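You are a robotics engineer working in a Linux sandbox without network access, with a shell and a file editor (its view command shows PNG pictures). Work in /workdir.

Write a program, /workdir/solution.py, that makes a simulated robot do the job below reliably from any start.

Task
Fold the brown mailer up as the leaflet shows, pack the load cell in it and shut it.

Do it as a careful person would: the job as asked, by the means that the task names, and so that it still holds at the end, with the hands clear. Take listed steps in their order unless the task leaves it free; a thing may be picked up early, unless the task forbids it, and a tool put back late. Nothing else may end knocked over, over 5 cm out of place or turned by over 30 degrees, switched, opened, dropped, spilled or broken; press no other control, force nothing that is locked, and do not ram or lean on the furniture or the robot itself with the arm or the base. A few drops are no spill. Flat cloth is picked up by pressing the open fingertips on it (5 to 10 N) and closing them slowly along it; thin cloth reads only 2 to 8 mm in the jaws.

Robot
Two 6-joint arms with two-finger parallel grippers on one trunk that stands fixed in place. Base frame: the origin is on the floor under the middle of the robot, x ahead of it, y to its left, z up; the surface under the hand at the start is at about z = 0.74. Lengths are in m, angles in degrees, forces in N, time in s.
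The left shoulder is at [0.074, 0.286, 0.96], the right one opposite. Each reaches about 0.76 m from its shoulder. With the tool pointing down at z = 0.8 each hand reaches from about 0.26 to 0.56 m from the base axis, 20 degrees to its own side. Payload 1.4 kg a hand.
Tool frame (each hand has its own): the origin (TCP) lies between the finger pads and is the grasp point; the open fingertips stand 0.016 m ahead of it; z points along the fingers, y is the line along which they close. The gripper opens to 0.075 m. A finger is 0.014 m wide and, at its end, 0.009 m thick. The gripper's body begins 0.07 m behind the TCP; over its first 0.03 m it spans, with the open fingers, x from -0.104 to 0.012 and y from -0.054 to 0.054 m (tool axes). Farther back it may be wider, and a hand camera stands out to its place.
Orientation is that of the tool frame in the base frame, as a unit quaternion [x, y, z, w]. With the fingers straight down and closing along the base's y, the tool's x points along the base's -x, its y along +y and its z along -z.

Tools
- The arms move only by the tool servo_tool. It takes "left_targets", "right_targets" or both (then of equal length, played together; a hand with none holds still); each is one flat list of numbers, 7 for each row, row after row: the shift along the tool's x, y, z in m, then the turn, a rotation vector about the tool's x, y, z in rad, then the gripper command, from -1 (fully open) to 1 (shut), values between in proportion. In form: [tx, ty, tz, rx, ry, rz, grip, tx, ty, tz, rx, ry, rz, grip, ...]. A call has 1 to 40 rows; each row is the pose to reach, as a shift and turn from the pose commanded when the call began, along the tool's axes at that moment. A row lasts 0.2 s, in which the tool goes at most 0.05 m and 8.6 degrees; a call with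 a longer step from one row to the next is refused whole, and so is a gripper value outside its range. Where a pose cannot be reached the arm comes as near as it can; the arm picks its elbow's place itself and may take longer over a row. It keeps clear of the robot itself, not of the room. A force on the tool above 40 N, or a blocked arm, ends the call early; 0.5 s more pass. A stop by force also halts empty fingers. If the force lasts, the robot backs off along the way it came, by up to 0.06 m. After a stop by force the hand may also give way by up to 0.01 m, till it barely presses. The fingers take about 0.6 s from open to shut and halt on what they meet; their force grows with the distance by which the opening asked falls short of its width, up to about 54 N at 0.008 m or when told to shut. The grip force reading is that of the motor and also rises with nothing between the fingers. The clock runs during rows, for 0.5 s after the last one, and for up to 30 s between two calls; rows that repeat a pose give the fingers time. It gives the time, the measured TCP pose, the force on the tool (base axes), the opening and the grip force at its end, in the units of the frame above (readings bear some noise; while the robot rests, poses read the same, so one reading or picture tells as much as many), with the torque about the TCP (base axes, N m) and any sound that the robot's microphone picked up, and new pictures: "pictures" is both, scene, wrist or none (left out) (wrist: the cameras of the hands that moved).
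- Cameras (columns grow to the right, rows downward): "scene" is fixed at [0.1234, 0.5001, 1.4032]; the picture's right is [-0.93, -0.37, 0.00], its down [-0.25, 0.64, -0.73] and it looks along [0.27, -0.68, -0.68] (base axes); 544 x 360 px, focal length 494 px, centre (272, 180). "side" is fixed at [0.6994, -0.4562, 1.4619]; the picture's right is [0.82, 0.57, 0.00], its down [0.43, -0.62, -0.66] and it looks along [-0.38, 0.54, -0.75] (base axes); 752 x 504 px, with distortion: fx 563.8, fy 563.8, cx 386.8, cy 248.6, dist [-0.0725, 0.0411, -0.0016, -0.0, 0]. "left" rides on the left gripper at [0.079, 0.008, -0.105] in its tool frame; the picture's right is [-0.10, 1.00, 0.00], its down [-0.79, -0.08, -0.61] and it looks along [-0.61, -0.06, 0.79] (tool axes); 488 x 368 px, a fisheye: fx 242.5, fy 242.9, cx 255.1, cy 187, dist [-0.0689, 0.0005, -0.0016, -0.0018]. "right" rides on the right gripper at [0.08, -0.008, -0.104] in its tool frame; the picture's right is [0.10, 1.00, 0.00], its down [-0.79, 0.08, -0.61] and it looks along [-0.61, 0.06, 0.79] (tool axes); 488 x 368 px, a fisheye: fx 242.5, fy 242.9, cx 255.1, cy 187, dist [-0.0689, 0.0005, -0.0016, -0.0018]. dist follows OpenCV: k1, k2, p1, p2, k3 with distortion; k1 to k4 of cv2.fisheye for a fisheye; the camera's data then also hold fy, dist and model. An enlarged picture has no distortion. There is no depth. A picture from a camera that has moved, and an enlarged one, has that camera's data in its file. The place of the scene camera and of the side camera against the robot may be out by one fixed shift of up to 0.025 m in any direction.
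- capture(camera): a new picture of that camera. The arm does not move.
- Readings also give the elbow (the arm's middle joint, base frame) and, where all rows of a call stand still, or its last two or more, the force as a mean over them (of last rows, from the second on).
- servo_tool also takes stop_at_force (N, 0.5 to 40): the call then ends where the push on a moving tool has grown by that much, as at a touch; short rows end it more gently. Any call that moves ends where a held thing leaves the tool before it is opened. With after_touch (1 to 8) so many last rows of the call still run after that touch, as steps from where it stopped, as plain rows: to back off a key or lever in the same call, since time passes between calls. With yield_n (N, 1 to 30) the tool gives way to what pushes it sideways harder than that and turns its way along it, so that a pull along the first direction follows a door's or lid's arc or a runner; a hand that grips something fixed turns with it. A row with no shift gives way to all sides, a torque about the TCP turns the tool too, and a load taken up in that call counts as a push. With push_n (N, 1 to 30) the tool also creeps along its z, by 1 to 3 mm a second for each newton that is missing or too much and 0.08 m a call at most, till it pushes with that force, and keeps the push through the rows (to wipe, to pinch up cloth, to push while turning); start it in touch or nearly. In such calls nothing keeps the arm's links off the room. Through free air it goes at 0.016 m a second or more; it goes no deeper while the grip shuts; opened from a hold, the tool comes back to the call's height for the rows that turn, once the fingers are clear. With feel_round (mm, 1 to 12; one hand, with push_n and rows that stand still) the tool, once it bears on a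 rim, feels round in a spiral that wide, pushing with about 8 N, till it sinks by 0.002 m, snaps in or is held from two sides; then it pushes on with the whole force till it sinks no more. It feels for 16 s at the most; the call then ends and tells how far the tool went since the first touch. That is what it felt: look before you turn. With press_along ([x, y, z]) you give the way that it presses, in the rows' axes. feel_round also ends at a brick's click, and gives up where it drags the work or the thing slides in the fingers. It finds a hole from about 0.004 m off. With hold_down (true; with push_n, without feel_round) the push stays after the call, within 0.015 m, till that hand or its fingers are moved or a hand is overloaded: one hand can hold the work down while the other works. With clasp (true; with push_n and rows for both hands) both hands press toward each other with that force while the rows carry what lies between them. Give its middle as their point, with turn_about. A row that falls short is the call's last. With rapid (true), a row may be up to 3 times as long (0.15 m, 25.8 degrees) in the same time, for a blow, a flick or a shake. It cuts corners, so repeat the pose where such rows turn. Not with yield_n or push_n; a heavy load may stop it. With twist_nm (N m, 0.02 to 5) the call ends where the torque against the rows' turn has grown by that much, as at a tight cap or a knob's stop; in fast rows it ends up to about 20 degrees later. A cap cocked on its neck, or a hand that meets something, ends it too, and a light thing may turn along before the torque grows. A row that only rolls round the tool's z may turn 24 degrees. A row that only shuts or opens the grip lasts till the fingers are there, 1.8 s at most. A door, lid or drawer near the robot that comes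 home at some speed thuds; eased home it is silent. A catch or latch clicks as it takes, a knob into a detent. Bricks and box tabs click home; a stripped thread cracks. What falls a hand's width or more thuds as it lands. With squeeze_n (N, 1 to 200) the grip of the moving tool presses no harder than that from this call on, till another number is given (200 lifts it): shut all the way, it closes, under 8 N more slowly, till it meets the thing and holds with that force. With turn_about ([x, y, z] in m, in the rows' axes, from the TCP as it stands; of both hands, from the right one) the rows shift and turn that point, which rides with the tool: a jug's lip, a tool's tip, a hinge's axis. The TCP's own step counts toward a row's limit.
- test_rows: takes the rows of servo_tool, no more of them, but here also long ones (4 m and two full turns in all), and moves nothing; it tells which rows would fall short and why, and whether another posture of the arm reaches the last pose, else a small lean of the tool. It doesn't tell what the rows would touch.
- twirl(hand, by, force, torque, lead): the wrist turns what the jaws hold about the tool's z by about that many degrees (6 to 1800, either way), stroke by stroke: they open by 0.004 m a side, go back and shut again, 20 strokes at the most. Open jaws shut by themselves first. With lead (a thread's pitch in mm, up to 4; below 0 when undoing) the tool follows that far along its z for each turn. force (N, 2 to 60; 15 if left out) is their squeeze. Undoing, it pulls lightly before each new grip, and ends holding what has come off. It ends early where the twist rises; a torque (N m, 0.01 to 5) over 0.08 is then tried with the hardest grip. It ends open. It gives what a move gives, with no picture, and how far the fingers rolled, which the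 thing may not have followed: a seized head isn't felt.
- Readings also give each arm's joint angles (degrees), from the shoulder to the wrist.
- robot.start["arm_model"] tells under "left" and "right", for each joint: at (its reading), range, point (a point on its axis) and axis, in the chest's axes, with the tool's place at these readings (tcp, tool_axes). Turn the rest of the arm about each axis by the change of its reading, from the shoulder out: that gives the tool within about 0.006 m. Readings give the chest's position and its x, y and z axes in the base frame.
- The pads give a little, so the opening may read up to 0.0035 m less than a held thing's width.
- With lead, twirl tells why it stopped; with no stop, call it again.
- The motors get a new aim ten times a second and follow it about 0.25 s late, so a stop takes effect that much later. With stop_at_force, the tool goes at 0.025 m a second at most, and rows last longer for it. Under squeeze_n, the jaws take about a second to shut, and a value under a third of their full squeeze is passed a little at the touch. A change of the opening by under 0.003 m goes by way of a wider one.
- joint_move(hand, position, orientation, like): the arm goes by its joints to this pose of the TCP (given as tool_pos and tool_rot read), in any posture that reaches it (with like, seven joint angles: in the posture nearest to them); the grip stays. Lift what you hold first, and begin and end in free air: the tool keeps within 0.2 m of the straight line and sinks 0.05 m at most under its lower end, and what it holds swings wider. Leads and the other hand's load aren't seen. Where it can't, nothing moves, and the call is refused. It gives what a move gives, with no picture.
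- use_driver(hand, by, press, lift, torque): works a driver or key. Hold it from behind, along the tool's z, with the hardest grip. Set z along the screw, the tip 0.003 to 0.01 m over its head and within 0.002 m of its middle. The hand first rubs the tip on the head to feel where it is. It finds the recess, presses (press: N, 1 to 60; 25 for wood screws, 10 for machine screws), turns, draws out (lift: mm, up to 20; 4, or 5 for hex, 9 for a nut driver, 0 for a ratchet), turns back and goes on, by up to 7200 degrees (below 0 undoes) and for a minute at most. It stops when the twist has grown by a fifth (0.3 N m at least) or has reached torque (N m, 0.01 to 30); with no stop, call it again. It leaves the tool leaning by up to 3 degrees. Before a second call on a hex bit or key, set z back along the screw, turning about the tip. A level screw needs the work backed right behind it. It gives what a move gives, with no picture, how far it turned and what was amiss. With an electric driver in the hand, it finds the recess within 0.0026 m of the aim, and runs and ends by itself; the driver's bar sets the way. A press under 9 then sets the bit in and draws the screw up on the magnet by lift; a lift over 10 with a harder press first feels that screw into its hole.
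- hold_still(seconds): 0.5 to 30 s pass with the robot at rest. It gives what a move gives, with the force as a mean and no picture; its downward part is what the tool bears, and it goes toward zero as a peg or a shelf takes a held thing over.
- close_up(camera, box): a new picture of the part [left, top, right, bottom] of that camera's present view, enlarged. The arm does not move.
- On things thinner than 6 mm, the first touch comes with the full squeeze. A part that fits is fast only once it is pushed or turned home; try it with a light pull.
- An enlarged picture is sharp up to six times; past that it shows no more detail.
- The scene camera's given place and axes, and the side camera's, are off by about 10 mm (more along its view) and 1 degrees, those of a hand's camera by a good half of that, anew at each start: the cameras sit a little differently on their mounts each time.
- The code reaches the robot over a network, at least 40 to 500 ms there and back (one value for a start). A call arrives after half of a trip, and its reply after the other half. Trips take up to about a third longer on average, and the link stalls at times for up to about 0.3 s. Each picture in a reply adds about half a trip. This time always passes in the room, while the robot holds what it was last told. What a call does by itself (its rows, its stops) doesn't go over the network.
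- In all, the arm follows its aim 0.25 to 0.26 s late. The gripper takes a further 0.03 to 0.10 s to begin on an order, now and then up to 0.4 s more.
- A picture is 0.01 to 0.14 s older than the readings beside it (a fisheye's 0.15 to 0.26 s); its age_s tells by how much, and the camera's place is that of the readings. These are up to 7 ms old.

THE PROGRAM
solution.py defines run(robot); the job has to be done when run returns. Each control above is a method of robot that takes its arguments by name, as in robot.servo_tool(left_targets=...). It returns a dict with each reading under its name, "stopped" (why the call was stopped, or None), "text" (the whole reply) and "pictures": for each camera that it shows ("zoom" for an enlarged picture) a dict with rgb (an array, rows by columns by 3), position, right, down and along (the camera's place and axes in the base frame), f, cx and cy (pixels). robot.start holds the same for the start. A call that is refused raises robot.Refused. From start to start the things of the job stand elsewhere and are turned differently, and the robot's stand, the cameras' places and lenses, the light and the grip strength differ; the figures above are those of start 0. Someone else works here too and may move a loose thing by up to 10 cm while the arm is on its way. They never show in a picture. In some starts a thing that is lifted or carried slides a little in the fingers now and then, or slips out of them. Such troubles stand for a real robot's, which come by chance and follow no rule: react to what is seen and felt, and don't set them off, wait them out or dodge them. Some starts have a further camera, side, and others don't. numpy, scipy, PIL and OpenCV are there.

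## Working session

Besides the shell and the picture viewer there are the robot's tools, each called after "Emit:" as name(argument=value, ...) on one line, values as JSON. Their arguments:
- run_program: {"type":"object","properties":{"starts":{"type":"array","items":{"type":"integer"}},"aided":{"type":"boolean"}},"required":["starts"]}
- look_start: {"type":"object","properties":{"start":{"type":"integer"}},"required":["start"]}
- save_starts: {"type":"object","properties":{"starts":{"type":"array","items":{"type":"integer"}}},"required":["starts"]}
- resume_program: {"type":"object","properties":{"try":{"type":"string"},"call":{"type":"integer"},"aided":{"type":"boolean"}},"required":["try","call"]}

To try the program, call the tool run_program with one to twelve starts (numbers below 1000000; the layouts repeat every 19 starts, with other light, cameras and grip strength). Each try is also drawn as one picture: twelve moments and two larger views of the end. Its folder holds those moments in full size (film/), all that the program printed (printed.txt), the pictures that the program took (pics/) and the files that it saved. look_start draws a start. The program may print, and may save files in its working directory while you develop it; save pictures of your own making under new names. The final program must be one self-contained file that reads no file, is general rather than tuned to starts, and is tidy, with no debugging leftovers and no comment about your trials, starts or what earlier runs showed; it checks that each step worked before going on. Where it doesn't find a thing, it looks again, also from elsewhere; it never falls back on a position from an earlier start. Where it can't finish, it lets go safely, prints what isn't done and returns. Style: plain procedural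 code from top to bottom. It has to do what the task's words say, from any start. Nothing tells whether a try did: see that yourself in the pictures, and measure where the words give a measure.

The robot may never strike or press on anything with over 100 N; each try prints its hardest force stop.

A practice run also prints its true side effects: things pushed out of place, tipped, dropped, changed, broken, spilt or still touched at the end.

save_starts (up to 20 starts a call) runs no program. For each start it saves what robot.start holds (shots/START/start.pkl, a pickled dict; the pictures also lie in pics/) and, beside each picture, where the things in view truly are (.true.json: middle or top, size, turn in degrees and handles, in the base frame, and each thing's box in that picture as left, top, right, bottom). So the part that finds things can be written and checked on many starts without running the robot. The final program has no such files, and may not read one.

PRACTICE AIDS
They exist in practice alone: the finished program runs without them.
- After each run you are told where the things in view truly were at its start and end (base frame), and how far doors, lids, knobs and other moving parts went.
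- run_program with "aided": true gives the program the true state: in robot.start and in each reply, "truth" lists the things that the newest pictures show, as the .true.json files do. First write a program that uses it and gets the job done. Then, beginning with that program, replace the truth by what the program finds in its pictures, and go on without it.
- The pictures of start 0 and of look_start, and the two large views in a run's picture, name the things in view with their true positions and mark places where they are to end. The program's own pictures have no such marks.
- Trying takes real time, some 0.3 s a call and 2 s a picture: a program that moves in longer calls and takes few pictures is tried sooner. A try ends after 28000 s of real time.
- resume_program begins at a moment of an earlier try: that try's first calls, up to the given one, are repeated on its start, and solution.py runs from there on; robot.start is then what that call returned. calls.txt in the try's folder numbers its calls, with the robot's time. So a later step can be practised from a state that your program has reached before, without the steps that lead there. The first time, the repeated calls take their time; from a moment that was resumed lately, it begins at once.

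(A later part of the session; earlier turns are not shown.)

```bash
cd /workdir && wc -l src/*.py && cat src/p4.py
```

```text
  116 src/harness.py
  292 src/p1.py
  255 src/p2.py
  457 src/p3.py
  868 src/p4.py
 1988 total
# ---------------------------------------------------------------- making room

def outline_on_table(frame):
    places, _, owners = COARSE_RIM
    points = place_points(placed_panels(frame, S['angles']), places, owners)
    return points[points[:, 2] < TABLE + 70, :2]


def kept_clear(frame):
    """The nearest pose at which the mailer lies on the table, clear of the leaflet, the tape and the cell."""
    area, frame = S['area'], frame.copy()
    for _ in range(40):
        outline = outline_on_table(frame)
        push = np.array([min(area['far'] - 15 - outline[:, 0].max(), 0),
                         max(area['tape'] - 20 - outline[:, 1].min(), 0)], float)
        push += [max(area['near'] + 70 - frame[0, 3], 0), min(area['left'] - 70 - frame[1, 3], 0)]
        push += unit(frame[:2, 3] - S['cell']) * max(55 - norm(outline - S['cell'], axis=1).min(), 0)
        if norm(push) < 1:
            break
        frame[:2, 3] += unit(push) * min(norm(push), 10)
    return frame


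def bench():
    """Where the mailer is folded: within reach of both hands, with room for the right one beside it."""
    area = S['area']
    return on_table(415, max(area['tape'] + 260, 40), -89)


def cell_key(place, turn, gap, load=0):
    return key(place, turn, (0, 0, 2), gap, load * Z, FLOOR_PLAN)


def cell_turns(hand, end, headings):
    """The hand's turns for picking the cell up and for setting it down: alike in lean, so that it stays level."""
    start = np.r_[S['cell'], 23]

    def room(place, turn):
        keys = [cell_key(place + up * Z, turn, 66) for up in (0, 50, 100)]
        return min(15, room_for(hand, keys), *[room_by_card(k) + 12 for k in keys[1:]])

    def option(place, choices, by):
        return max(((room(place, turn), turn) for turn in (lean(a, a, by) for a in choices)), key=lambda pair: pair[0])

    around = towards_shoulder(hand, start) + np.array([0, 25, -25, 50, -50, 80, -80])
    plans = [(option(start, around, by), option(end, headings, by)) for by in (38, 45, 30, 22, 52, 15, 5)]
    (_, pick), (_, drop) = max(plans, key=lambda plan: min(plan[0][0], plan[1][0]))
    return pick, drop


def pick_cell(hand, end, headings):
    """Grip the cell, after a last look from just above it; gives that key and the turn for setting it down."""
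    for _ in range(4):
        pick, drop = cell_turns(hand, end, headings)
        k = cell_key([*S['cell'], 23], pick, 75)
        travel(hand, vary(k, 100 * Z), squeeze_n=200)
        move(hand, vary(k, 42 * Z), hold=2)
        if cell_seen_near(glance(hand), S['cell'], 14, least=0.35):
            k = cell_key([*S['cell'], 23], pick, 75)
            move(hand, vary(k, 35 * Z), k, step=12, hold=1)
            move(hand, vary(k, gap=0), hold=2, squeeze_n=30)
            if 46 < opening(hand) < 66:
                return vary(k, gap=0), drop
            move(hand, k, hold=2, squeeze_n=200)
        move(hand, vary(k, 100 * Z))
        look_for_cell(hand)
    raise Trouble('the load cell was missed')


def carry_cell(hand, route, headings):
    """Take the cell along these places of its foot; at the last one, the hand leans to one of the headings."""
    route = np.array(route) + 23 * Z
    k, drop = pick_cell(hand, route[-1], headings)
    k, down = vary(k, push=CELL_WEIGHT * Z), cell_key(route[-1], drop, 0, CELL_WEIGHT)
    swing = spin_of(drop @ k['turn'].T)
    crossing = [vary(k, u * (route[0] - k['place']) + (1 - u) * 20 * Z, turn=spin(u * swing) @ k['turn'])
                for u in np.linspace(0, 1, 6)]
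    entering = [vary(down, place=place) for place in route[1:-1]] + [vary(down, 12 * Z)]
    for keys in (crossing, entering, [down, eased(down)]):
        move(hand, *keys, step=20 if keys is crossing else 12, hold=1)
        S['cell'] = apply(tool_pose(hand), down['point'])[:2]
        if opening(hand) < 46:
            raise Trouble('the load cell slipped out')
    down = eased(down, gap=min(opening(hand) + 12, 75))
    move(hand, down, hold=1, squeeze_n=200)
    move(hand, backed(down, 30, 25), backed(down, 40, 70), step=15)


def set_cell_aside():
    """Stand the cell in the far corner by the tape, unless it is out of the way already."""
    park('left')
    look_for_cell('right')
    area, (x, y) = S['area'], S['cell']
    corner = np.array([min(area['far'] - 70, 600), area['tape']])
    if x < corner[0] - 25 or y > corner[1] + 25:
        outline = outline_on_table(S['mailer'])
        spots = [corner + shift for shift in ((0, 0), (0, -20), (-20, -20), (0, -40), (-30, -40))]
        spot = max(spots, key=lambda spot: min(norm(outline - spot, axis=1).min(), 45))
        carry_cell('right', [(*spot, 20), (*spot, 0)], towards_shoulder('right', spot) + np.array([0, 25, -25]))
        look_for_cell('right')
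    park('right')


# ---------------------------------------------------------------- the front wall

def heel_key(x, y, camera, by, gap, push, span=None):
    """The rear finger on the card at (x, y), and the hand rolled back about it."""
    turn = lean(camera, 90, by)
    point = (0, np.sign(turn[1, 1]) * ((span or gap) / 2 + 7.5), END[2])
    return key((x, y, CARD), turn, point, gap, push)


def lever_plan(frame):
    """The hand, its place along the front wall and its camera's side with most room to lever the wall up."""
    def room(hand, x, camera):
        keys = [heel_key(x, y, camera, by, 62, -20 * Z) for y, by in ((-30, -3), (-44, 30), (-12, 26))]
        return room_for(hand, [vary(k, frame=frame) for k in keys + [eased(keys[0], 70 * Z)]])

    return max((min(room(*plan), 30), plan) for plan in product(HANDS, (22, -22), (0, 180)))


def slide_within_reach():
    """Drag the flat blank with the closed fingertips towards a place where its front wall can be worked."""
    frames = [kept_clear(pose([x, y, 0]) @ S['mailer']) for x in range(-140, 141, 20) for y in range(-120, 121, 40)]
    goal = max(frames, key=lambda frame: lever_plan(frame)[0] - norm(frame[:3, 3] - S['mailer'][:3, 3]) / 25)
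    way = S['mailer'][:3, :3].T @ (goal[:3, 3] - S['mailer'][:3, 3])
    way *= min(1.4, 130 / max(norm(way), 1))

    def stroke(hand, camera, by):
        home = towards_shoulder(hand, S['mailer'][:3, 3]) - planar(S['mailer'])[2]
        turn = lean(home + camera, home, by)
        k = key((0, 35, CARD), turn, tip(turn, -Z))
        return [vary(k, 70 * Z), k, vary(k, way)]

    hand, camera, by = max(product(HANDS, (0, 60, -60, 100, -100), (10, -10, 25)),
                           key=lambda plan: min(room_for(plan[0], stroke(*plan)), 25))
    above, start, end = stroke(hand, camera, by)
    park(OTHER[hand])
    travel(hand, above)
    move(hand, vary(start, 8 * Z))
    move(hand, start, vary(start, push=-5 * Z), step=8, hold=1)
    push = 2 * unit(way) - 5 * Z
    move(hand, vary(start, push=push), vary(end, push=push), step=15, hold=1)
    here = vary(end, place=fingertips(hand, end['point']) * [1, 1, 0] + CARD * Z)
    move(hand, here, vary(here, 70 * Z), step=20)
    S['mailer'] = S['mailer'] @ pose(0.7 * way)
    look(hand, 25)


def wedge_edge(hand, x, camera, gaps):
    """Squeeze the flat front wall's edge against a finger on its crease, and roll back to lift it."""
    turn = lean(camera, 90, -3.2)
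    inwards = np.sign(turn[1, 1])
    k = key((x, -48, 1.9), turn, (0, 19 * inwards, END[2]), 62)
    travel(hand, vary(k, 60 * Z))
    move(hand, vary(k, 8 * Z), hold=1)
    move(hand, k, vary(k, push=-22 * Z), step=8, hold=1)
    move(hand, vary(k, push=-22 * Z, gap=gaps[0]), hold=1, squeeze_n=20)
    edge = fingertips(hand, (0, -inwards * opening(hand) / 2, END[2]))[1]
    keys = [heel_key(x, edge + max(gap, 42) + 7.5, camera, by, gap, (0, 1, by / 9 - 22), max(gap, 42))
            for by, gap in zip((0, 4, 9, 15, 22, 28, 34, 40), gaps[1:] + gaps[-1:] * 4)]
    keys = keys[:5] + [k for k in keys[5:] if leeway(hand, k) > 3]
    move(hand, *keys, hold=1)
    k = vary(keys[-1], push=-4 * Z, gap=opening(hand) + 12)
    move(hand, k, eased(k, (0, -4, 10)), squeeze_n=200)
    move(hand, eased(k, (0, -4, 40), turn=lean(camera, 90, 20)), eased(k, (0, 10, 70), turn=lean(camera, 90, 8)))
    expect(12, front=15)


def lever_wall(hand, x, camera):
    """With one finger on the base and the other behind the raised edge, roll back and close."""
    def edge(angle):
        return on_panel('front', 0, -92.4, {'front': angle})[0]

    now = S['angles']['front']
    heel, height = edge(now)[1] + 75.5, edge(now)[2] - CARD
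    keys = [heel_key(x, heel, camera, 0, 74, -16 * Z)]
    for angle in np.arange(now, 113, 6):
        _, y, z = edge(angle) - [0, heel, CARD]
        by = azimuth([-y, z]) - np.degrees(np.arcsin(height / np.hypot(y, z)))
        k = heel_key(x, heel, camera, by, np.sqrt(y * y + z * z - height ** 2) - 9.5, -16 * Z)
        if by > 42 or by > 15 and leeway(hand, k) < 3:
            break
        keys.append(k)
        bent, rolled = angle, by
    travel(hand, eased(keys[0], 75 * Z))
    move(hand, eased(keys[0], 45 * Z), hold=1)
    move(hand, eased(keys[0], 7 * Z), step=12)
    move(hand, eased(keys[0]), keys[0], step=8)
    move(hand, *keys[1:], hold=2, squeeze_n=20)
    k = heel_key(x, heel, camera, rolled, 74, -4 * Z)
    move(hand, vary(keys[-1], push=-6 * Z), k, eased(k, 4 * Z), squeeze_n=200)
    move(hand, eased(k, (0, -4, 35), turn=lean(camera, 90, rolled / 2)), eased(k, 80 * Z, turn=lean(camera, 90, 0)))
    expect(14, front=0.5 * bent)


def raise_front_wall():
    """Lever the front wall up until it stays steep enough to be pinched from above."""
    wedges = [(50, 47, 44, 41, 39), (46, 46, 42, 39, 39), (44, 44, 44, 40, 40)]
    looker, wanted = None, 8
    for _ in range(18):
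        if looker and S['angles']['front'] > 42:
            return
        room, (hand, x, camera) = lever_plan(S['mailer'])
        if room < wanted and looker:
            slide_within_reach()
            looker, wanted = 'either', max(wanted - 2, 0)
        elif looker != hand:
            park(OTHER[hand])
            look(hand)
            looker = hand
        elif S['angles']['front'] < 8:
            wedge_edge(hand, x, camera, wedges[0])
            wedges.append(wedges.pop(0))
            look(hand)
        else:
            lever_wall(hand, x, camera)
            look(hand)
    raise Trouble('the front wall does not come up')


# ---------------------------------------------------------------- holding the mailer by its front wall

def wall_key(grasp, angle, gap=0, force=0, facing=None):
    """Fingers astride the front wall at (x, y) of the blank, tilted along it; facing turns the hand alone."""
    x, y, tilt, side = grasp
    frame = panel_frames({'front': angle if facing is None else facing})['front']
    along, across = frame[:3, :3] @ rz(90 + tilt)[:, 0], side * frame[:3, 2]
    return key(on_panel('front', x, y, {'front': angle}, -CARD / 2)[0],
               np.stack([np.cross(across, along), across, along], 1), END, gap, -force * Z)


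def grip_wall(hand, grasp, facing):
    now = S['angles']['front']
    k = wall_key(grasp, now, 30 + 0.5 * max(facing - now - 15, 0), facing=facing)
    travel(hand, backed(k, 50, 50))
    move(hand, backed(k, 30, 10), hold=1)
    move(hand, k, step=8, hold=1)
    pinch_shut(hand, k, 'front wall')


def carry_plan(goal):
    """The hand and grasp that take the mailer farthest towards the goal, and the keys of that way."""
    start, now = planar(S['mailer']), S['angles']['front']
    change = planar(goal) - start
    short = wrap(change[2])
    grasps = [(x, -66, 0, side) for x in (22, -22) for side in (1, -1)]
    grasps += [(s * x, y, s * tilt, -s) for x, y, tilt in ((28, -72, 25), (31, -80, 45)) for s in (1, -1)]
    best = (-np.inf, None)
    for turn in [short] + [short - 360 * np.sign(short)] * int(abs(short) > 140):
        frames = [kept_clear(on_table(*start + u * np.r_[change[:2], turn])) for u in np.linspace(0, 1, 13)]
        for hand, grasp in product(HANDS, grasps):
            facings = [a for a in now + np.array([10, 20, 30, 40]) if room_for(
                hand, [backed(wall_key(grasp, now, 40, facing=a), *off) for off in ((0, 0), (50, 50))]) > 8]
            keys = []
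            for frame in frames if facings else []:
                options = (vary(wall_key(grasp, a, force=1), frame=frame) for a in (88, 78, 98, 68))
                k = next((k for k in options if room_for(hand, [k, backed(k, 60)]) > 8), None)
                if k is None:
                    break
                keys.append(k)
            if keys:
                left = (13 - len(keys)) / 12
                score = -(abs(turn) + norm(change[:2])) * left - 0.1 * (abs(grasp[2]) + facings[0] + abs(turn))
                if score > best[0]:
                    best = (score, (hand, grasp, facings[0], keys))
    if best[1] is None:
        raise Trouble('no hand reaches the front wall')
    return best[1]


def carry_to(goal):
    """Slide the mailer to this pose by its front wall, taking a new grip where a wrist runs out of turn."""
    looker, goal = None, kept_clear(goal)
    for _ in range(8):
        error = planar(goal) - planar(S['mailer'])
        if norm(error[:2]) < 22 and abs(wrap(error[2])) < 7:
            return
        hand, grasp, facing, keys = carry_plan(goal)
        if hand != looker:
            park(OTHER[hand])
            look(hand)
            looker = hand
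            continue
        rest = S['angles']['front']
        grip_wall(hand, grasp, facing)
        move(hand, wall_key(grasp, facing, force=2), *keys, step=20, turn=6, hold=1)
        S['mailer'] = keys[-1]['frame']
        options = (wall_key(grasp, a) for a in rest + np.array([5, 15, 25]))
        k = next((k for k in options if room_for(hand, [k, backed(k, 60)]) > 8), eased(keys[-1]))
        move(hand, k, turn=5)
        k = vary(k, -5 * Y, gap=44)
        move(hand, k, step=2, squeeze_n=200)
        move(hand, backed(k, 60))
        expect(8, front=max(rest, 53))
        look(hand, 14)
    raise Trouble('the mailer does not come to its place')


def side_grasp(hand, y=-80):
    return 31 * SIDE[hand], y, 48 * SIDE[hand], -SIDE[hand]


def let_go(hand):
    if hand in S['holds']:
        k = eased(S['holds'].pop(hand))
        move(hand, k, hold=1)
        k = vary(k, gap=22)
        move(hand, k, squeeze_n=200)
        move(hand, backed(k, 25), backed(k, 50, 40), backed(k, 70, 90))
        if not S['holds'] and S['angles']['outerL'] < 70:
            expect(12, front=62)


def hold_front(hand, y=-80):
    """Have this hand, leaning to its own side, hold the front wall upright; the other one lets go of it."""
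    if hand not in S['holds']:
        if not S['holds']:
            park(OTHER[hand])
        look(hand)
        grasp = side_grasp(hand, y)
        grip_wall(hand, grasp, min(max(S['angles']['front'] + 6, 65), 90))
        let_go(OTHER[hand])
        S['holds'][hand] = wall_key(grasp, 90, force=3)
        if S['clicked'] and S['angles']['front'] < 80:
< truncated lines 333-509 >
...ter finger, bring up a side wall that has been rolled over before and has sprung back."""
    s, name, turn = SIDE[hand], 'outer' + TAG[hand], side_turn(hand, 40, 30)

    def at(angle, off=0):
        place, _ = on_panel(name, s * np.interp(angle, [30, 90], [112, 92]), -6, {name: angle}, off)
        return key(place, turn, (0, s * np.sign(turn[0, 1]) * 36, END[2]), 72)

    now = max(S['angles'][name], 30)
    travel(hand, vary(at(now, 8), (s * 45, 0, 90)))
    move(hand, vary(at(now, 8), (s * 35, 0, 5)), at(now, 8), hold=1)
    move(hand, *[at(angle) for angle in np.linspace(now, 90, 4)], step=8, hold=1)


def doubt_side(hand):
    """Unless its tab has clicked, a side wall that is let go may be found in any of its states."""
    expect(3, **side_state(hand, 90, 82, 98))
    if not S['clicked']:
        expect(6, **side_state(hand, 50, 52, 65))
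        suspect(side_state(hand, 0, 0, 0), side_state(hand, 45, 3, 2), side_state(hand, 90, 82, 98))


def tuck_side(hand):
    """Roll the inner wall over the ears and down into the tray, between the fingers."""
    if S['angles']['inner' + TAG[hand]] > 30:
        gather_side(hand)
        keys = roll_keys(hand)[7:]
    else:
        keys = lift_side(hand)[4:]
    move(hand, *keys, step=8, hold=1)
    move(hand, side_key(hand, 28, 46, 76, 2, -3, 13, 32), side_key(hand, 15, 42, 76, 2, -1, 13, 35),
         side_key(hand, 5, 38, 76, 1), step=8, turn=4, hold=2)
    move(hand, side_key(hand, 0, 13, 76, z=16), step=4, hold=1)


def seat_tab(hand):
    """Squeeze the inner wall against the outer one, and rock them inwards till the tab clicks into the base."""
    s = SIDE[hand]
    move(hand, side_key(hand, 0, 0, 69.7, z=16), hold=1, squeeze_n=10)
    if not 6 < opening(hand) < 16:
        raise Trouble(f'the {hand} inner wall did not come down')
    place = fingertips(hand) * [0, 1, 1] + s * 69.7 * X

    def rocked(by, force):
        return key(place, side_turn(hand, -by, 38), END, 0, -force * Z)

    for by, force in ((0, 5), (7, 5), (10, 5), (13, 5), (16, 5), (0, 8), (8, 8), (12, 8), (16, 8)):
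        if not S['clicked']:
            move(hand, rocked(by, force), step=10, turn=2, hold=2, squeeze_n=12)
    move(hand, rocked(0, 3), turn=3, hold=2)


def leave_side(hand):
    k = side_key(hand, 0, 26, 82.7) if S['clicked'] else side_key(hand, 20, 60, 95)
    move(hand, k, step=8, hold=1, squeeze_n=200)
    move(hand, vary(k, (0, -10, 50)), step=15)
    move(hand, vary(k, (SIDE[hand] * 40, -30, 110)))


def crease(name, angles, along):
    """A point on a lid panel's crease, the way the unbent panel points from it, and the way it folds."""
    frame = panel_frames({**angles, name: 0})[name]
    _, point, axis, _ = PANELS[name]
    return apply(frame, point + along * abs(axis)), frame[:3, :3] @ np.cross(Z, axis), frame[:3, 2]


def wing_turn(hand, angles, tilt):
    """Fingers pointing in at a wing and closing across the lid, the hand raised so far along the lid."""
    _, out, fold = crease('wing' + TAG[hand], angles, 0)
    up = np.cross(out, fold)
    up *= np.sign(up[2])
    along, down = -out * cos(tilt) - up * sin(tilt), out * sin(tilt) - up * cos(tilt)
    return np.stack([down, np.cross(along, down), along], 1)


def lid_key(hand, angles, gap=0, force=0):
    """Fingers astride the lid, from its side and across the flat wing."""
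    point, out, _ = crease('wing' + TAG[hand], angles, 130)
    return key(point - 18 * out, wing_turn(hand, angles, 38 if hand == 'left' else 28), END, gap, -force * Z)


def grip_lid(hand):
    k = lid_key(hand, S['angles'], 44)
    travel(hand, vary(k, (SIDE[hand] * 100, 0, 60)))
    move(hand, vary(k, (SIDE[hand] * 70, 0, 15)), hold=1)
    move(hand, k, step=10, hold=1)
    pinch_shut(hand, k, 'lid')


def leave_lid(hand):
    k = lid_key(hand, S['angles'], 44)
    move(hand, vary(k, gap=0), turn=4, hold=1)
    move(hand, k, squeeze_n=200)
    move(hand, vary(k, (SIDE[hand] * 85, 0, 15)), vary(k, (SIDE[hand] * 110, 0, 60)), step=15)


def seat_with_lid_drawn(hand):
    """Seat the tab while the other hand holds the back wall upright: its ear cannot enter a locked wall."""
    other = OTHER[hand]
    let_go(other)
    expect(12, front=58)
    grip_lid(other)
    expect(12, back=86)
    move(other, lid_key(other, {'back': 78}, force=1), lid_key(other, {'back': 93}, force=4), step=6, turn=4, hold=2)
    seat_tab(hand)
    leave_lid(other)


def side_is_locked(hand):
    return S['angles']['outer' + TAG[hand]] > 75 and S['angles']['inner' + TAG[hand]] > 85


def close_side(hand):
    for _ in range(3):
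        hold_front(OTHER[hand], -80 if hand == 'left' else -83)
        look(hand, 5)
        if side_is_locked(hand):
            return
        S['clicked'] = False
        try:
            tuck_side(hand)
            if S['angles']['back'] > 80:
                seat_tab(hand)
            else:
                seat_with_lid_drawn(hand)
            leave_side(hand)
        finally:
            doubt_side(hand)
        look(hand, 5)
        if side_is_locked(hand):
            return
    raise Trouble(f'the {hand} inner wall did not lock')


# ---------------------------------------------------------------- packing

def cell_is_packed():
    view = look('right')
    return cell_seen_near(view, apply(S['mailer'], 4 * Y)[:2], 40, CARD)


def pack_cell():
    """Stand the cell in the middle of the tray."""
    let_go('left')
    park('left')
    if not cell_is_packed():
        look_for_cell('right')
        route = apply(S['mailer'], [(165, -10, 20), (135, -10, 72), (0, -4, 72), (0, 4, 55), (0, 4, CARD)])
        carry_cell('right', route - TABLE * Z, planar(S['mailer'])[2] + np.array([-90, -75, -60, -45, -30]))
        if not cell_is_packed():
            raise Trouble('the load cell is not in the tray')


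# ---------------------------------------------------------------- the lid

WING_TILT = {'left': 38, 'right': 16}


def curl_key(name, angles, along, turn, radius, angle, gap, force=0, off=0):
    """The leading finger behind a wing or the flap that is bent this far."""
    point, out, fold = crease(name, angles, along)
    way = cos(angle) * fold - sin(angle) * out
    place = point + radius * (cos(angle) * out + sin(angle) * fold) - (CARD / 2 + off) * way
    return key(place, turn, tip(turn, way, gap, fold), gap, force * way)


def clamp_key(hand, angles, gap=0, depth=14, off=-CARD):
    """Fingers astride the lid and its doubled wing, the rear one that far behind the lid."""
    turn = wing_turn(hand, angles, WING_TILT[hand])
    point, out, fold = crease('wing' + TAG[hand], angles, 134)
    return key(point - depth * out - (CARD / 2 + off) * fold, turn,
               (0, -np.sign(turn[:, 1] @ fold) * gap / 2, END[2]), gap)


def fold_wing(hand, squeeze):
    """Curl a wing right over, and squeeze it flat on the lid."""
    s, name, angles = SIDE[hand], 'wing' + TAG[hand], dict(S['angles'])
    turn = wing_turn(hand, angles, WING_TILT[hand])
    stages = [(0, 0, 0, 12), (10, 0, 1), (30, 10, 2.5), (50, 30, 3), (70, 44, 3), (90, 44, 3), (110, 42, 3), (130, 38, 3)]
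    if angles[name] > 70:
        stages = [(90, 44, 0, 14)] + stages[-2:]
    keys = [curl_key(name, angles, 136, turn, 30, *stage) for stage in stages]
    travel(hand, vary(keys[0], (s * 55, 0, 50)))
    move(hand, vary(keys[0], (s * 30, 0, 5)), hold=1)
    expect(30, **{name: 90})
    move(hand, *keys, step=8, hold=1)
    move(hand, vary(clamp_key(hand, angles, 20, 30, 0), push=-2 * s * X), step=8, hold=1)
    move(hand, clamp_key(hand, angles, 12), clamp_key(hand, angles), step=6, hold=2, squeeze_n=squeeze)
    if not 3 < opening(hand) < 9:
        expect(40, **{name: 50})
        raise Trouble(f'the {hand} wing did not fold')
    expect(3, **{name: 170})


def leave_wing(hand, angles):
    k = clamp_key(hand, angles, 52, off=4)
    move(hand, clamp_key(hand, angles), hold=1)
    move(hand, k, hold=1, squeeze_n=200)
    expect(20, **{'wing' + TAG[hand]: 97})
    move(hand, vary(k, SIDE[hand] * 70 * X), step=12)
    move(hand, vary(k, (SIDE[hand] * 100, 0, 50)))


def flap_turn(forwards):
    return rx(forwards) @ lean(180, 180, 30)


def vee_key(angles, forwards, radius, force):
    """The front finger on the bent flap and the rear one on the lid, so that the flap cannot spring back."""
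    turn, bend = flap_turn(forwards), angles['flap']
    point, out, fold = crease('flap', angles, -5)
    way = cos(bend) * fold - sin(bend) * out
    side, rear, front = np.sign(turn[:, 1] @ fold), tip(turn, fold) * X, tip(turn, way) * X
    place = point + radius * (cos(bend) * out + sin(bend) * fold) - CARD / 2 * way + turn @ (rear - front)
    gap = (place - point + CARD / 2 * fold) @ fold / abs(turn[:, 1] @ fold)
    return key(place - side * gap * turn[:, 1], turn, rear + [0, -side * gap / 2, END[2]], gap, force * fold)


def fold_wings():
    """Fold both wings while the other hand steadies the lid; the right hand stays on its wing."""
    if S['angles']['wingR'] > 130:
        expect(20, wingR=100)
    park('right')
    look('left')
    steadied = max(S['angles']['wingL'], S['angles']['wingR']) < 70
    if steadied:
        grip_lid('left')
        move('left', lid_key('left', S['angles'], force=5))
    else:
        park('left')
    look('right', 5)
    fold_wing('right', 50)
    if steadied:
        leave_lid('left')
    if S['angles']['lid'] > 15:
        expect(6, back=86, lid=5)
    clamp = vary(clamp_key('right', S['angles']), push=np.array([0, 1, -7]))
    move('right', clamp, step=8, turn=4, hold=1)
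    expect(4, lid=S['angles']['lid'])
    look('left', 5)
    if S['angles']['wingL'] < 75:
        fold_wing('left', 15)
        leave_wing('left', S['angles'])
        look('left', 5)
    if S['angles']['wingL'] < 75:
        raise Trouble('the left wing does not stay in')


def fold_flap(angles):
    """Curl the flap over while the right hand holds the lid, and keep it so between the left hand's fingers."""
    clamp = clamp_key('right', angles)
    start, *keys = (curl_key('flap', angles, -5, flap_turn(forwards), 34, *stage) for forwards, *stage in (
        (20, 0, 0, 0, 14), (20, 8, 0, 3), (20, 22, 10, 4.5), (18, 38, 20, 5), (15, 55, 30, 5.5), (10, 70, 44, 5.5),
        (8, 90, 44, 5.5), (5, 108, 42, 5.5)))
    travel('left', vary(start, 45 * Z))
    move('left', start, step=15, hold=1)
    expect(30, flap=55)
    for k in keys:
        move_both({'left': k, 'right': vary(clamp, push=np.array([0, -0.6 * k['push'][1], -7]))}, step=10, hold=1)
    if norm(fingertips('left', k['point']) - k['place']) > 13:
        raise Trouble('the tuck flap did not bend')
    move_both({'left': vee_key({**angles, 'flap': 110}, 0, 26, 0), 'right': vary(clamp, push=-7 * Z)},
              step=8, turn=4, hold=2, squeeze_n=30)


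def shut_lid():
    """Fold the wings and the flap, swing the lid down so that they enter the tray, and press it home."""
    fold_wings()
    upright = dict(S['angles'])
    fold_flap(upright)
    leave_wing('right', upright)
    park('right')
    expect(8, front=82, back=88, flap=88)
    expect(30, lid=70)
    for rise, lid, flap, forwards, radius, force in (
            (0.3, 20, 113, 0, 26, 1.5), (0.7, 35, 115, 0, 26, 2), (1, 48, 115, 5, 26, 2.5), (1, 60, 113, 12, 23, 2.5),
            (1, 70, 107, 15, 20, 3)):
        angles = {'back': upright['back'] + rise * (89 - upright['back']), 'lid': lid, 'flap': flap}
        move('left', vee_key(angles, forwards, radius, force), step=8, turn=4, hold=1)

    def pressed(lid, forwards, gap, force):
        return touch('lid', -5, 152, {'back': 90, 'lid': lid}, flap_turn(forwards), 0, force, gap, Y)

    move('left', pressed(72, 5, 50, 3.5), pressed(72, 0, 60, 3.5), step=8, turn=4, hold=1, squeeze_n=200)
    move('left', pressed(82, 0, 60, 4), pressed(90, 0, 60, 5), pressed(90, 0, 60, 10), step=6, hold=3)
    k = pressed(90, 0, 60, 0)
    move('left', k, vary(k, 15 * Z), vary(k, (-30, 0, 70)), step=10)
    expect(12, lid=92)
    suspect({'lid': 55, 'flap': 50})
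    look('left')
    if S['angles']['back'] + S['angles']['lid'] < 172:
        raise Trouble('the lid does not stay shut')


def square_front():
    """With one finger holding the lid down, draw the front wall upright with the other."""
    turn = flap_turn(12)

    def astride(gap, push):
        return key((-28, 2, 48.5), turn, tip(turn, -Z) * X + [0, np.sign(turn[1, 1]) * gap / 2, END[2]], gap, push)

    look('left')
    k = astride(72, (0, 0, 0))
    travel('left', vary(k, 70 * Z))
    move('left', vary(k, 25 * Z), hold=1)
    move('left', k, astride(72, (0, 0, -8)), step=8, hold=1)
    for gap in (56, 50, 46, 42):
        move('left', astride(gap, (0, 2, -8)), hold=1, squeeze_n=14)
    wait(5)
    move('left', astride(66, (0, 0, -6)), hold=1, squeeze_n=200)
    k = astride(66, (0, 0, 0))
    move('left', k, vary(k, 15 * Z), vary(k, (-30, 0, 70)), step=10)
    expect(8, front=88, back=90, lid=92)
    look('left')
    if S['angles']['front'] < 83 or S['angles']['back'] + S['angles']['lid'] < 174:
        raise Trouble('the box is not square and shut')


# ---------------------------------------------------------------- the job

STEPS = (
    ('find the blank', survey),
    ('calibrate the arms', calibrate),
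    ('set the load cell aside', set_cell_aside),
    ('raise the front wall', raise_front_wall),
    ('raise the back wall', raise_back_wall),
    ('turn the mailer to face the robot', lambda: carry_to(bench())),
    ('fold the left ears in', lambda: fold_ears('left')),
    ('fold the right ears in', lambda: fold_ears('right')),
    ('raise the right side wall', raise_right_side),
    ('roll the left side wall over', lambda: close_side('left')),
    ('roll the right side wall over', lambda: close_side('right')),
    ('pack the load cell', pack_cell),
    ('shut the lid', shut_lid),
    ('square the front wall', square_front))


def begin(robot):
    pictures = robot.start['pictures']
    S.clear()
    S.update(robot=robot, reply=robot.start, clicked=False, holds={}, adrift=set())
    S.update(mailer=None, angles=dict.fromkeys(PANELS, 0), unsure={}, maybe=())
    S['aim'] = {hand: reading(hand) for hand in HANDS}
    S['gap'] = {hand: opening(hand) for hand in HANDS}
    S['offsets'] = {hand: np.zeros(6) for hand in HANDS}
    S['gains'] = {hand: white_balance(pictures[hand]) for hand in HANDS}
    S['mounts'] = S['stated mounts'] = {hand: inv(reading(hand)) @ stated_camera(pictures[hand]) for hand in HANDS}


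def attempt(name, step):
    for _ in range(4):
        try:
            step()
            return True
        except Trouble as trouble:
            print(f'Trying to {name}: {trouble}.')
            stand_back()
    return False


def run(robot):
    begin(robot)
    for index, (name, step) in enumerate(STEPS):
        if not attempt(name, step):
            print('Not done: ' + '; '.join(name for name, _ in STEPS[index:]) + '.')
            return
    stand_back()
    print('The mailer is folded, packed and shut.')
```

```bash
cd /workdir && sed -n 325,515p src/p4.py
```

```text
        if S['clicked'] and S['angles']['front'] < 80:
            move(hand, wall_key(grasp, 75, force=7), wall_key(grasp, 102, force=8), step=8, turn=4, hold=3)
        move(hand, S['holds'][hand], step=8, turn=4, hold=2)
        expect(4, front=90)


# ---------------------------------------------------------------- the back wall

def behind_lid(radius, angle):
    return key((0, 44 + radius * cos(angle), radius * sin(angle)), lean(180, 90, 62), (0, -7.5, END[2]))


def get_under_lid():
    """Tip the blank up by its front wall, and put the left fingers under the lid's end."""
    under, grasp, rest = lean(180, 90, 50), (-22, -66, 0, 1), S['angles']['front']
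    travel('left', key((0, 262, 90), under))
    move('left', key((0, 262, 12), under))
    grip_wall('right', grasp, rest + 8)
    move('right', wall_key(grasp, rest), vary(wall_key(grasp, 30), 18 * Z),
         vary(wall_key(grasp, min(rest - 22, 30)), 36 * Z), turn=4, hold=2)
    move('left', key((0, 192, 14), under), step=20, hold=1)
    k = wall_key(grasp, rest - 8)
    move('right', vary(k, 10 * Z), k, step=8, turn=4, hold=1)
    k = vary(k, gap=30)
    move('right', k, hold=1, squeeze_n=200)
    move('right', backed(k, 40), backed(k, 55, 25), hold=1)


def crease_back_wall():
    """While the right hand pins the base, swing the lid over and press the wall well beyond upright."""
    turn, start = lean(180, -90, 40), S['angles']['back']
    press = key((0, -22, CARD), turn, tip(turn, -Z), 0, -20 * Z)
    if start < 15:
        get_under_lid()
    else:
        travel('left', behind_lid(215, start - 8))
        move('left', behind_lid(190, start - 12), behind_lid(149, start - 12))
    travel('right', eased(press, (0, -10, 90)))
    move('right', eased(press, 25 * Z), hold=1)
    move('right', eased(press), press, step=8, hold=1)
    swing = [behind_lid(150.5 - angle / 8, angle) for angle in (12, 25, 40, 55, 70, 85, 100, 112) if angle > start - 12]
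    down = [behind_lid(*spot) for spot in ((139, 100), (140, 85), (138, 70), (120, 66), (90, 63), (60, 58), (42, 54))]
    over = [touch('back', 0, 86, {'back': angle}, lean(180, 90, by), force=force) for angle, by, force in
            ((70, 60, 2), (85, 55, 3), (100, 50, 3.5), (110, 45, 4), (120, 40, 4), (128, 35, 4))]
    flat = [vary(touch('back', 0, 86, {'back': angle}, lean(180, 90, by)), push=np.array([0, -1, -7]))
            for angle, by in ((128, 35), (141, 30))]
    move('left', *swing, step=15, hold=1)
    move('left', *down, *over, flat[0], step=15, hold=1)
    move('right', eased(press), backed(press, 110), vary(backed(press, 110), -80 * Y), step=20)
    move('left', flat[1], step=6, hold=1)
    wait(5)
    move('left', *[eased(k) for k in (over + flat)[::-1]], backed(over[0], 110), step=15)
    park('left')
    expect(10, front=S['angles']['front'], lid=2)
    expect(28, back=80)


def raise_back_wall():
    for _ in range(4):
        if S['angles']['back'] < 45:
            carry_to(on_table(415, np.clip(S['area']['tape'] + 140, 0, 60), 5))
            park('left')
            look('right')
        crease_back_wall()
        look('right')
        if S['angles']['back'] > 76:
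            return
    raise Trouble('the back wall does not stay up')


# ---------------------------------------------------------------- ears and side walls

def side_lean(hand, camera, towards, by):
    """As lean, with the azimuths meant for the right hand and mirrored for the left."""
    return lean(camera, towards, by) if SIDE[hand] > 0 else lean(180 - camera, 180 - towards, by)


def fold_ear(hand, wall):
    s, name = SIDE[hand], wall + 'ear' + TAG[hand]

    def at(angle, off=0, force=0):
        if wall == 'front':
            y, turn = -63, side_lean(hand, -20, -20, 46)
        else:
            y, turn = 68, side_lean(hand, np.interp(angle, [0, 50], [-75, -100]),
                                    np.interp(angle, [10, 60], [0, -60]), 52)
        return touch(name, s * 99, y, {**S['angles'], name: angle}, turn, off, force)

    start = at(0, 12 if wall == 'front' else 18)
    keys = [at(angle, force=1.5) for angle in np.linspace(10, 155, 9)]
    travel(hand, vary(start, (s * 50, 0, 80)))
    move(hand, vary(start, (s * 30, 0, 8)), start)
    move(hand, *keys, step=12, hold=6)
    move(hand, *[eased(k) for k in keys[:2:-2]], eased(keys[3], (s * 40, 0, 40)), eased(keys[3], (s * 50, 0, 80)))
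    expect(34, **{name: 82})


def fold_ears(hand):
    hold_front(OTHER[hand])
    look(hand)
    for _ in range(3):
        walls = [wall for wall in ('back', 'front') if S['angles'][wall + 'ear' + TAG[hand]] < 60]
        if not walls:
            return
        for wall in walls:
            fold_ear(hand, wall)
        look(hand, 5)
    raise Trouble(f'the {hand} ears do not stay in')


def side_turn(hand, outwards, forwards):
    """Fingers closing across the side wall, the hand leant outwards and to the front."""
    return rx(forwards) @ ry(SIDE[hand] * outwards) @ lean(-90, 0, 0)


def side_names(hand):
    return [name + TAG[hand] for name in ('outer', 'top', 'inner')]


def roll_keys(hand):
    """The inner finger takes the side flap up and over; the outer one comes to lie behind the outer wall."""
    s, keys = SIDE[hand], []
    for *bends, outwards, gap, force in (
            (15, 3, 2, 55, 0, 1), (35, 5, 3, 55, 0, 1), (55, 6, 4, 50, 0, 1), (75, 8, 5, 45, 0, 1),
            (90, 12, 8, 40, 10, 2), (90, 35, 10, 40, 30, 3), (90, 60, 10, 40, 45, 3),
            (90, 85, 10, 40, None, 3), (90, 100, 12, 38, None, 4)):
        angles, turn = dict(zip(side_names(hand), bends)), side_turn(hand, outwards, 30 * min(1, bends[0] / 75))
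        place, way = on_panel('inner' + TAG[hand], s * 162, -6, angles)
        if gap is None:
            gap = (74.6 - s * place[0]) / cos(outwards) - abs(tip(turn, way, 0, -s * X)[1])
        keys.append(key(place, turn, tip(turn, way, gap, -s * X), gap, force * way))
    return keys


def side_state(hand, *bends):
    return dict(zip(side_names(hand), bends))


def lift_side(hand):
    """Bring the side flap upright; to get under a flat one, the holding hand tips the mailer."""
    s, other, keys = SIDE[hand], OTHER[hand], roll_keys(hand)
    held, turn, outer = S['holds'][other], keys[0]['turn'], S['angles']['outer' + TAG[hand]]
    if outer < 20:
        k = key((s * 207, -8, 7), turn, tip(turn, -Z))
        travel(hand, vary(k, (s * 10, 0, 90)))
        move(hand, k)
        pivot, tilt = -s * 73.2 * X, ry(-s * 12)
        move(other, eased(held), eased(held, frame=held['frame'] @ pose(pivot - tilt @ pivot + 4 * Z, tilt)), hold=2)
        move(hand, vary(k, (-s * 44, 0, 2)), hold=1)
        move_both({other: held, hand: keys[0]}, step=10, turn=4)
    else:
        k = touch('inner' + TAG[hand], s * 162, -6, S['angles'], keys[1]['turn'], 14)
        travel(hand, vary(k, (s * 40, 0, 90)))
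        move(hand, vary(k, (s * 40, 0, 10)), k)
    move(hand, *keys[1 + (outer > 30) + (outer > 55):4], step=15, hold=1)
    return keys


def raise_right_side():
    hold_front('left')
    look('right')
    keys = lift_side('right')
    move('right', keys[4], hold=2)
    move('right', eased(keys[3]), eased(keys[2]), backed(keys[2], 40), backed(keys[2], 40, 70))
    expect(18, outerR=42)
    look('right', 5)
    if S['angles']['outerR'] < 22:
        raise Trouble('the right side wall does not come up')


def side_key(hand, outwards, gap, x, force=0, y=1, z=14, forwards=38):
    """Fingers astride the side wall, the outer one at x."""
    s, turn = SIDE[hand], side_turn(hand, outwards, forwards)
    return key((s * x, y, z), turn, (0, s * np.sign(turn[0, 1]) * gap / 2, END[2]), gap, -force * Z)


def gather_side(hand):
    """With the outer finger, bring up a side wall that has been rolled over before and has sprung back."""
    s, name, turn = SIDE[hand], 'outer' + TAG[hand], side_turn(hand, 40, 30)

    def at(angle, off=0):
        place, _ = on_panel(name, s * np.interp(angle, [30, 90], [112, 92]), -6, {name: angle}, off)
        return key(place, turn, (0, s * np.sign(turn[0, 1]) * 36, END[2]), 72)

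    now = max(S['angles'][name], 30)
    travel(hand, vary(at(now, 8), (s * 45, 0, 90)))
    move(hand, vary(at(now, 8), (s * 35, 0, 5)), at(now, 8), hold=1)
    move(hand, *[at(angle) for angle in np.linspace(now, 90, 4)], step=8, hold=1)


def doubt_side(hand):
```

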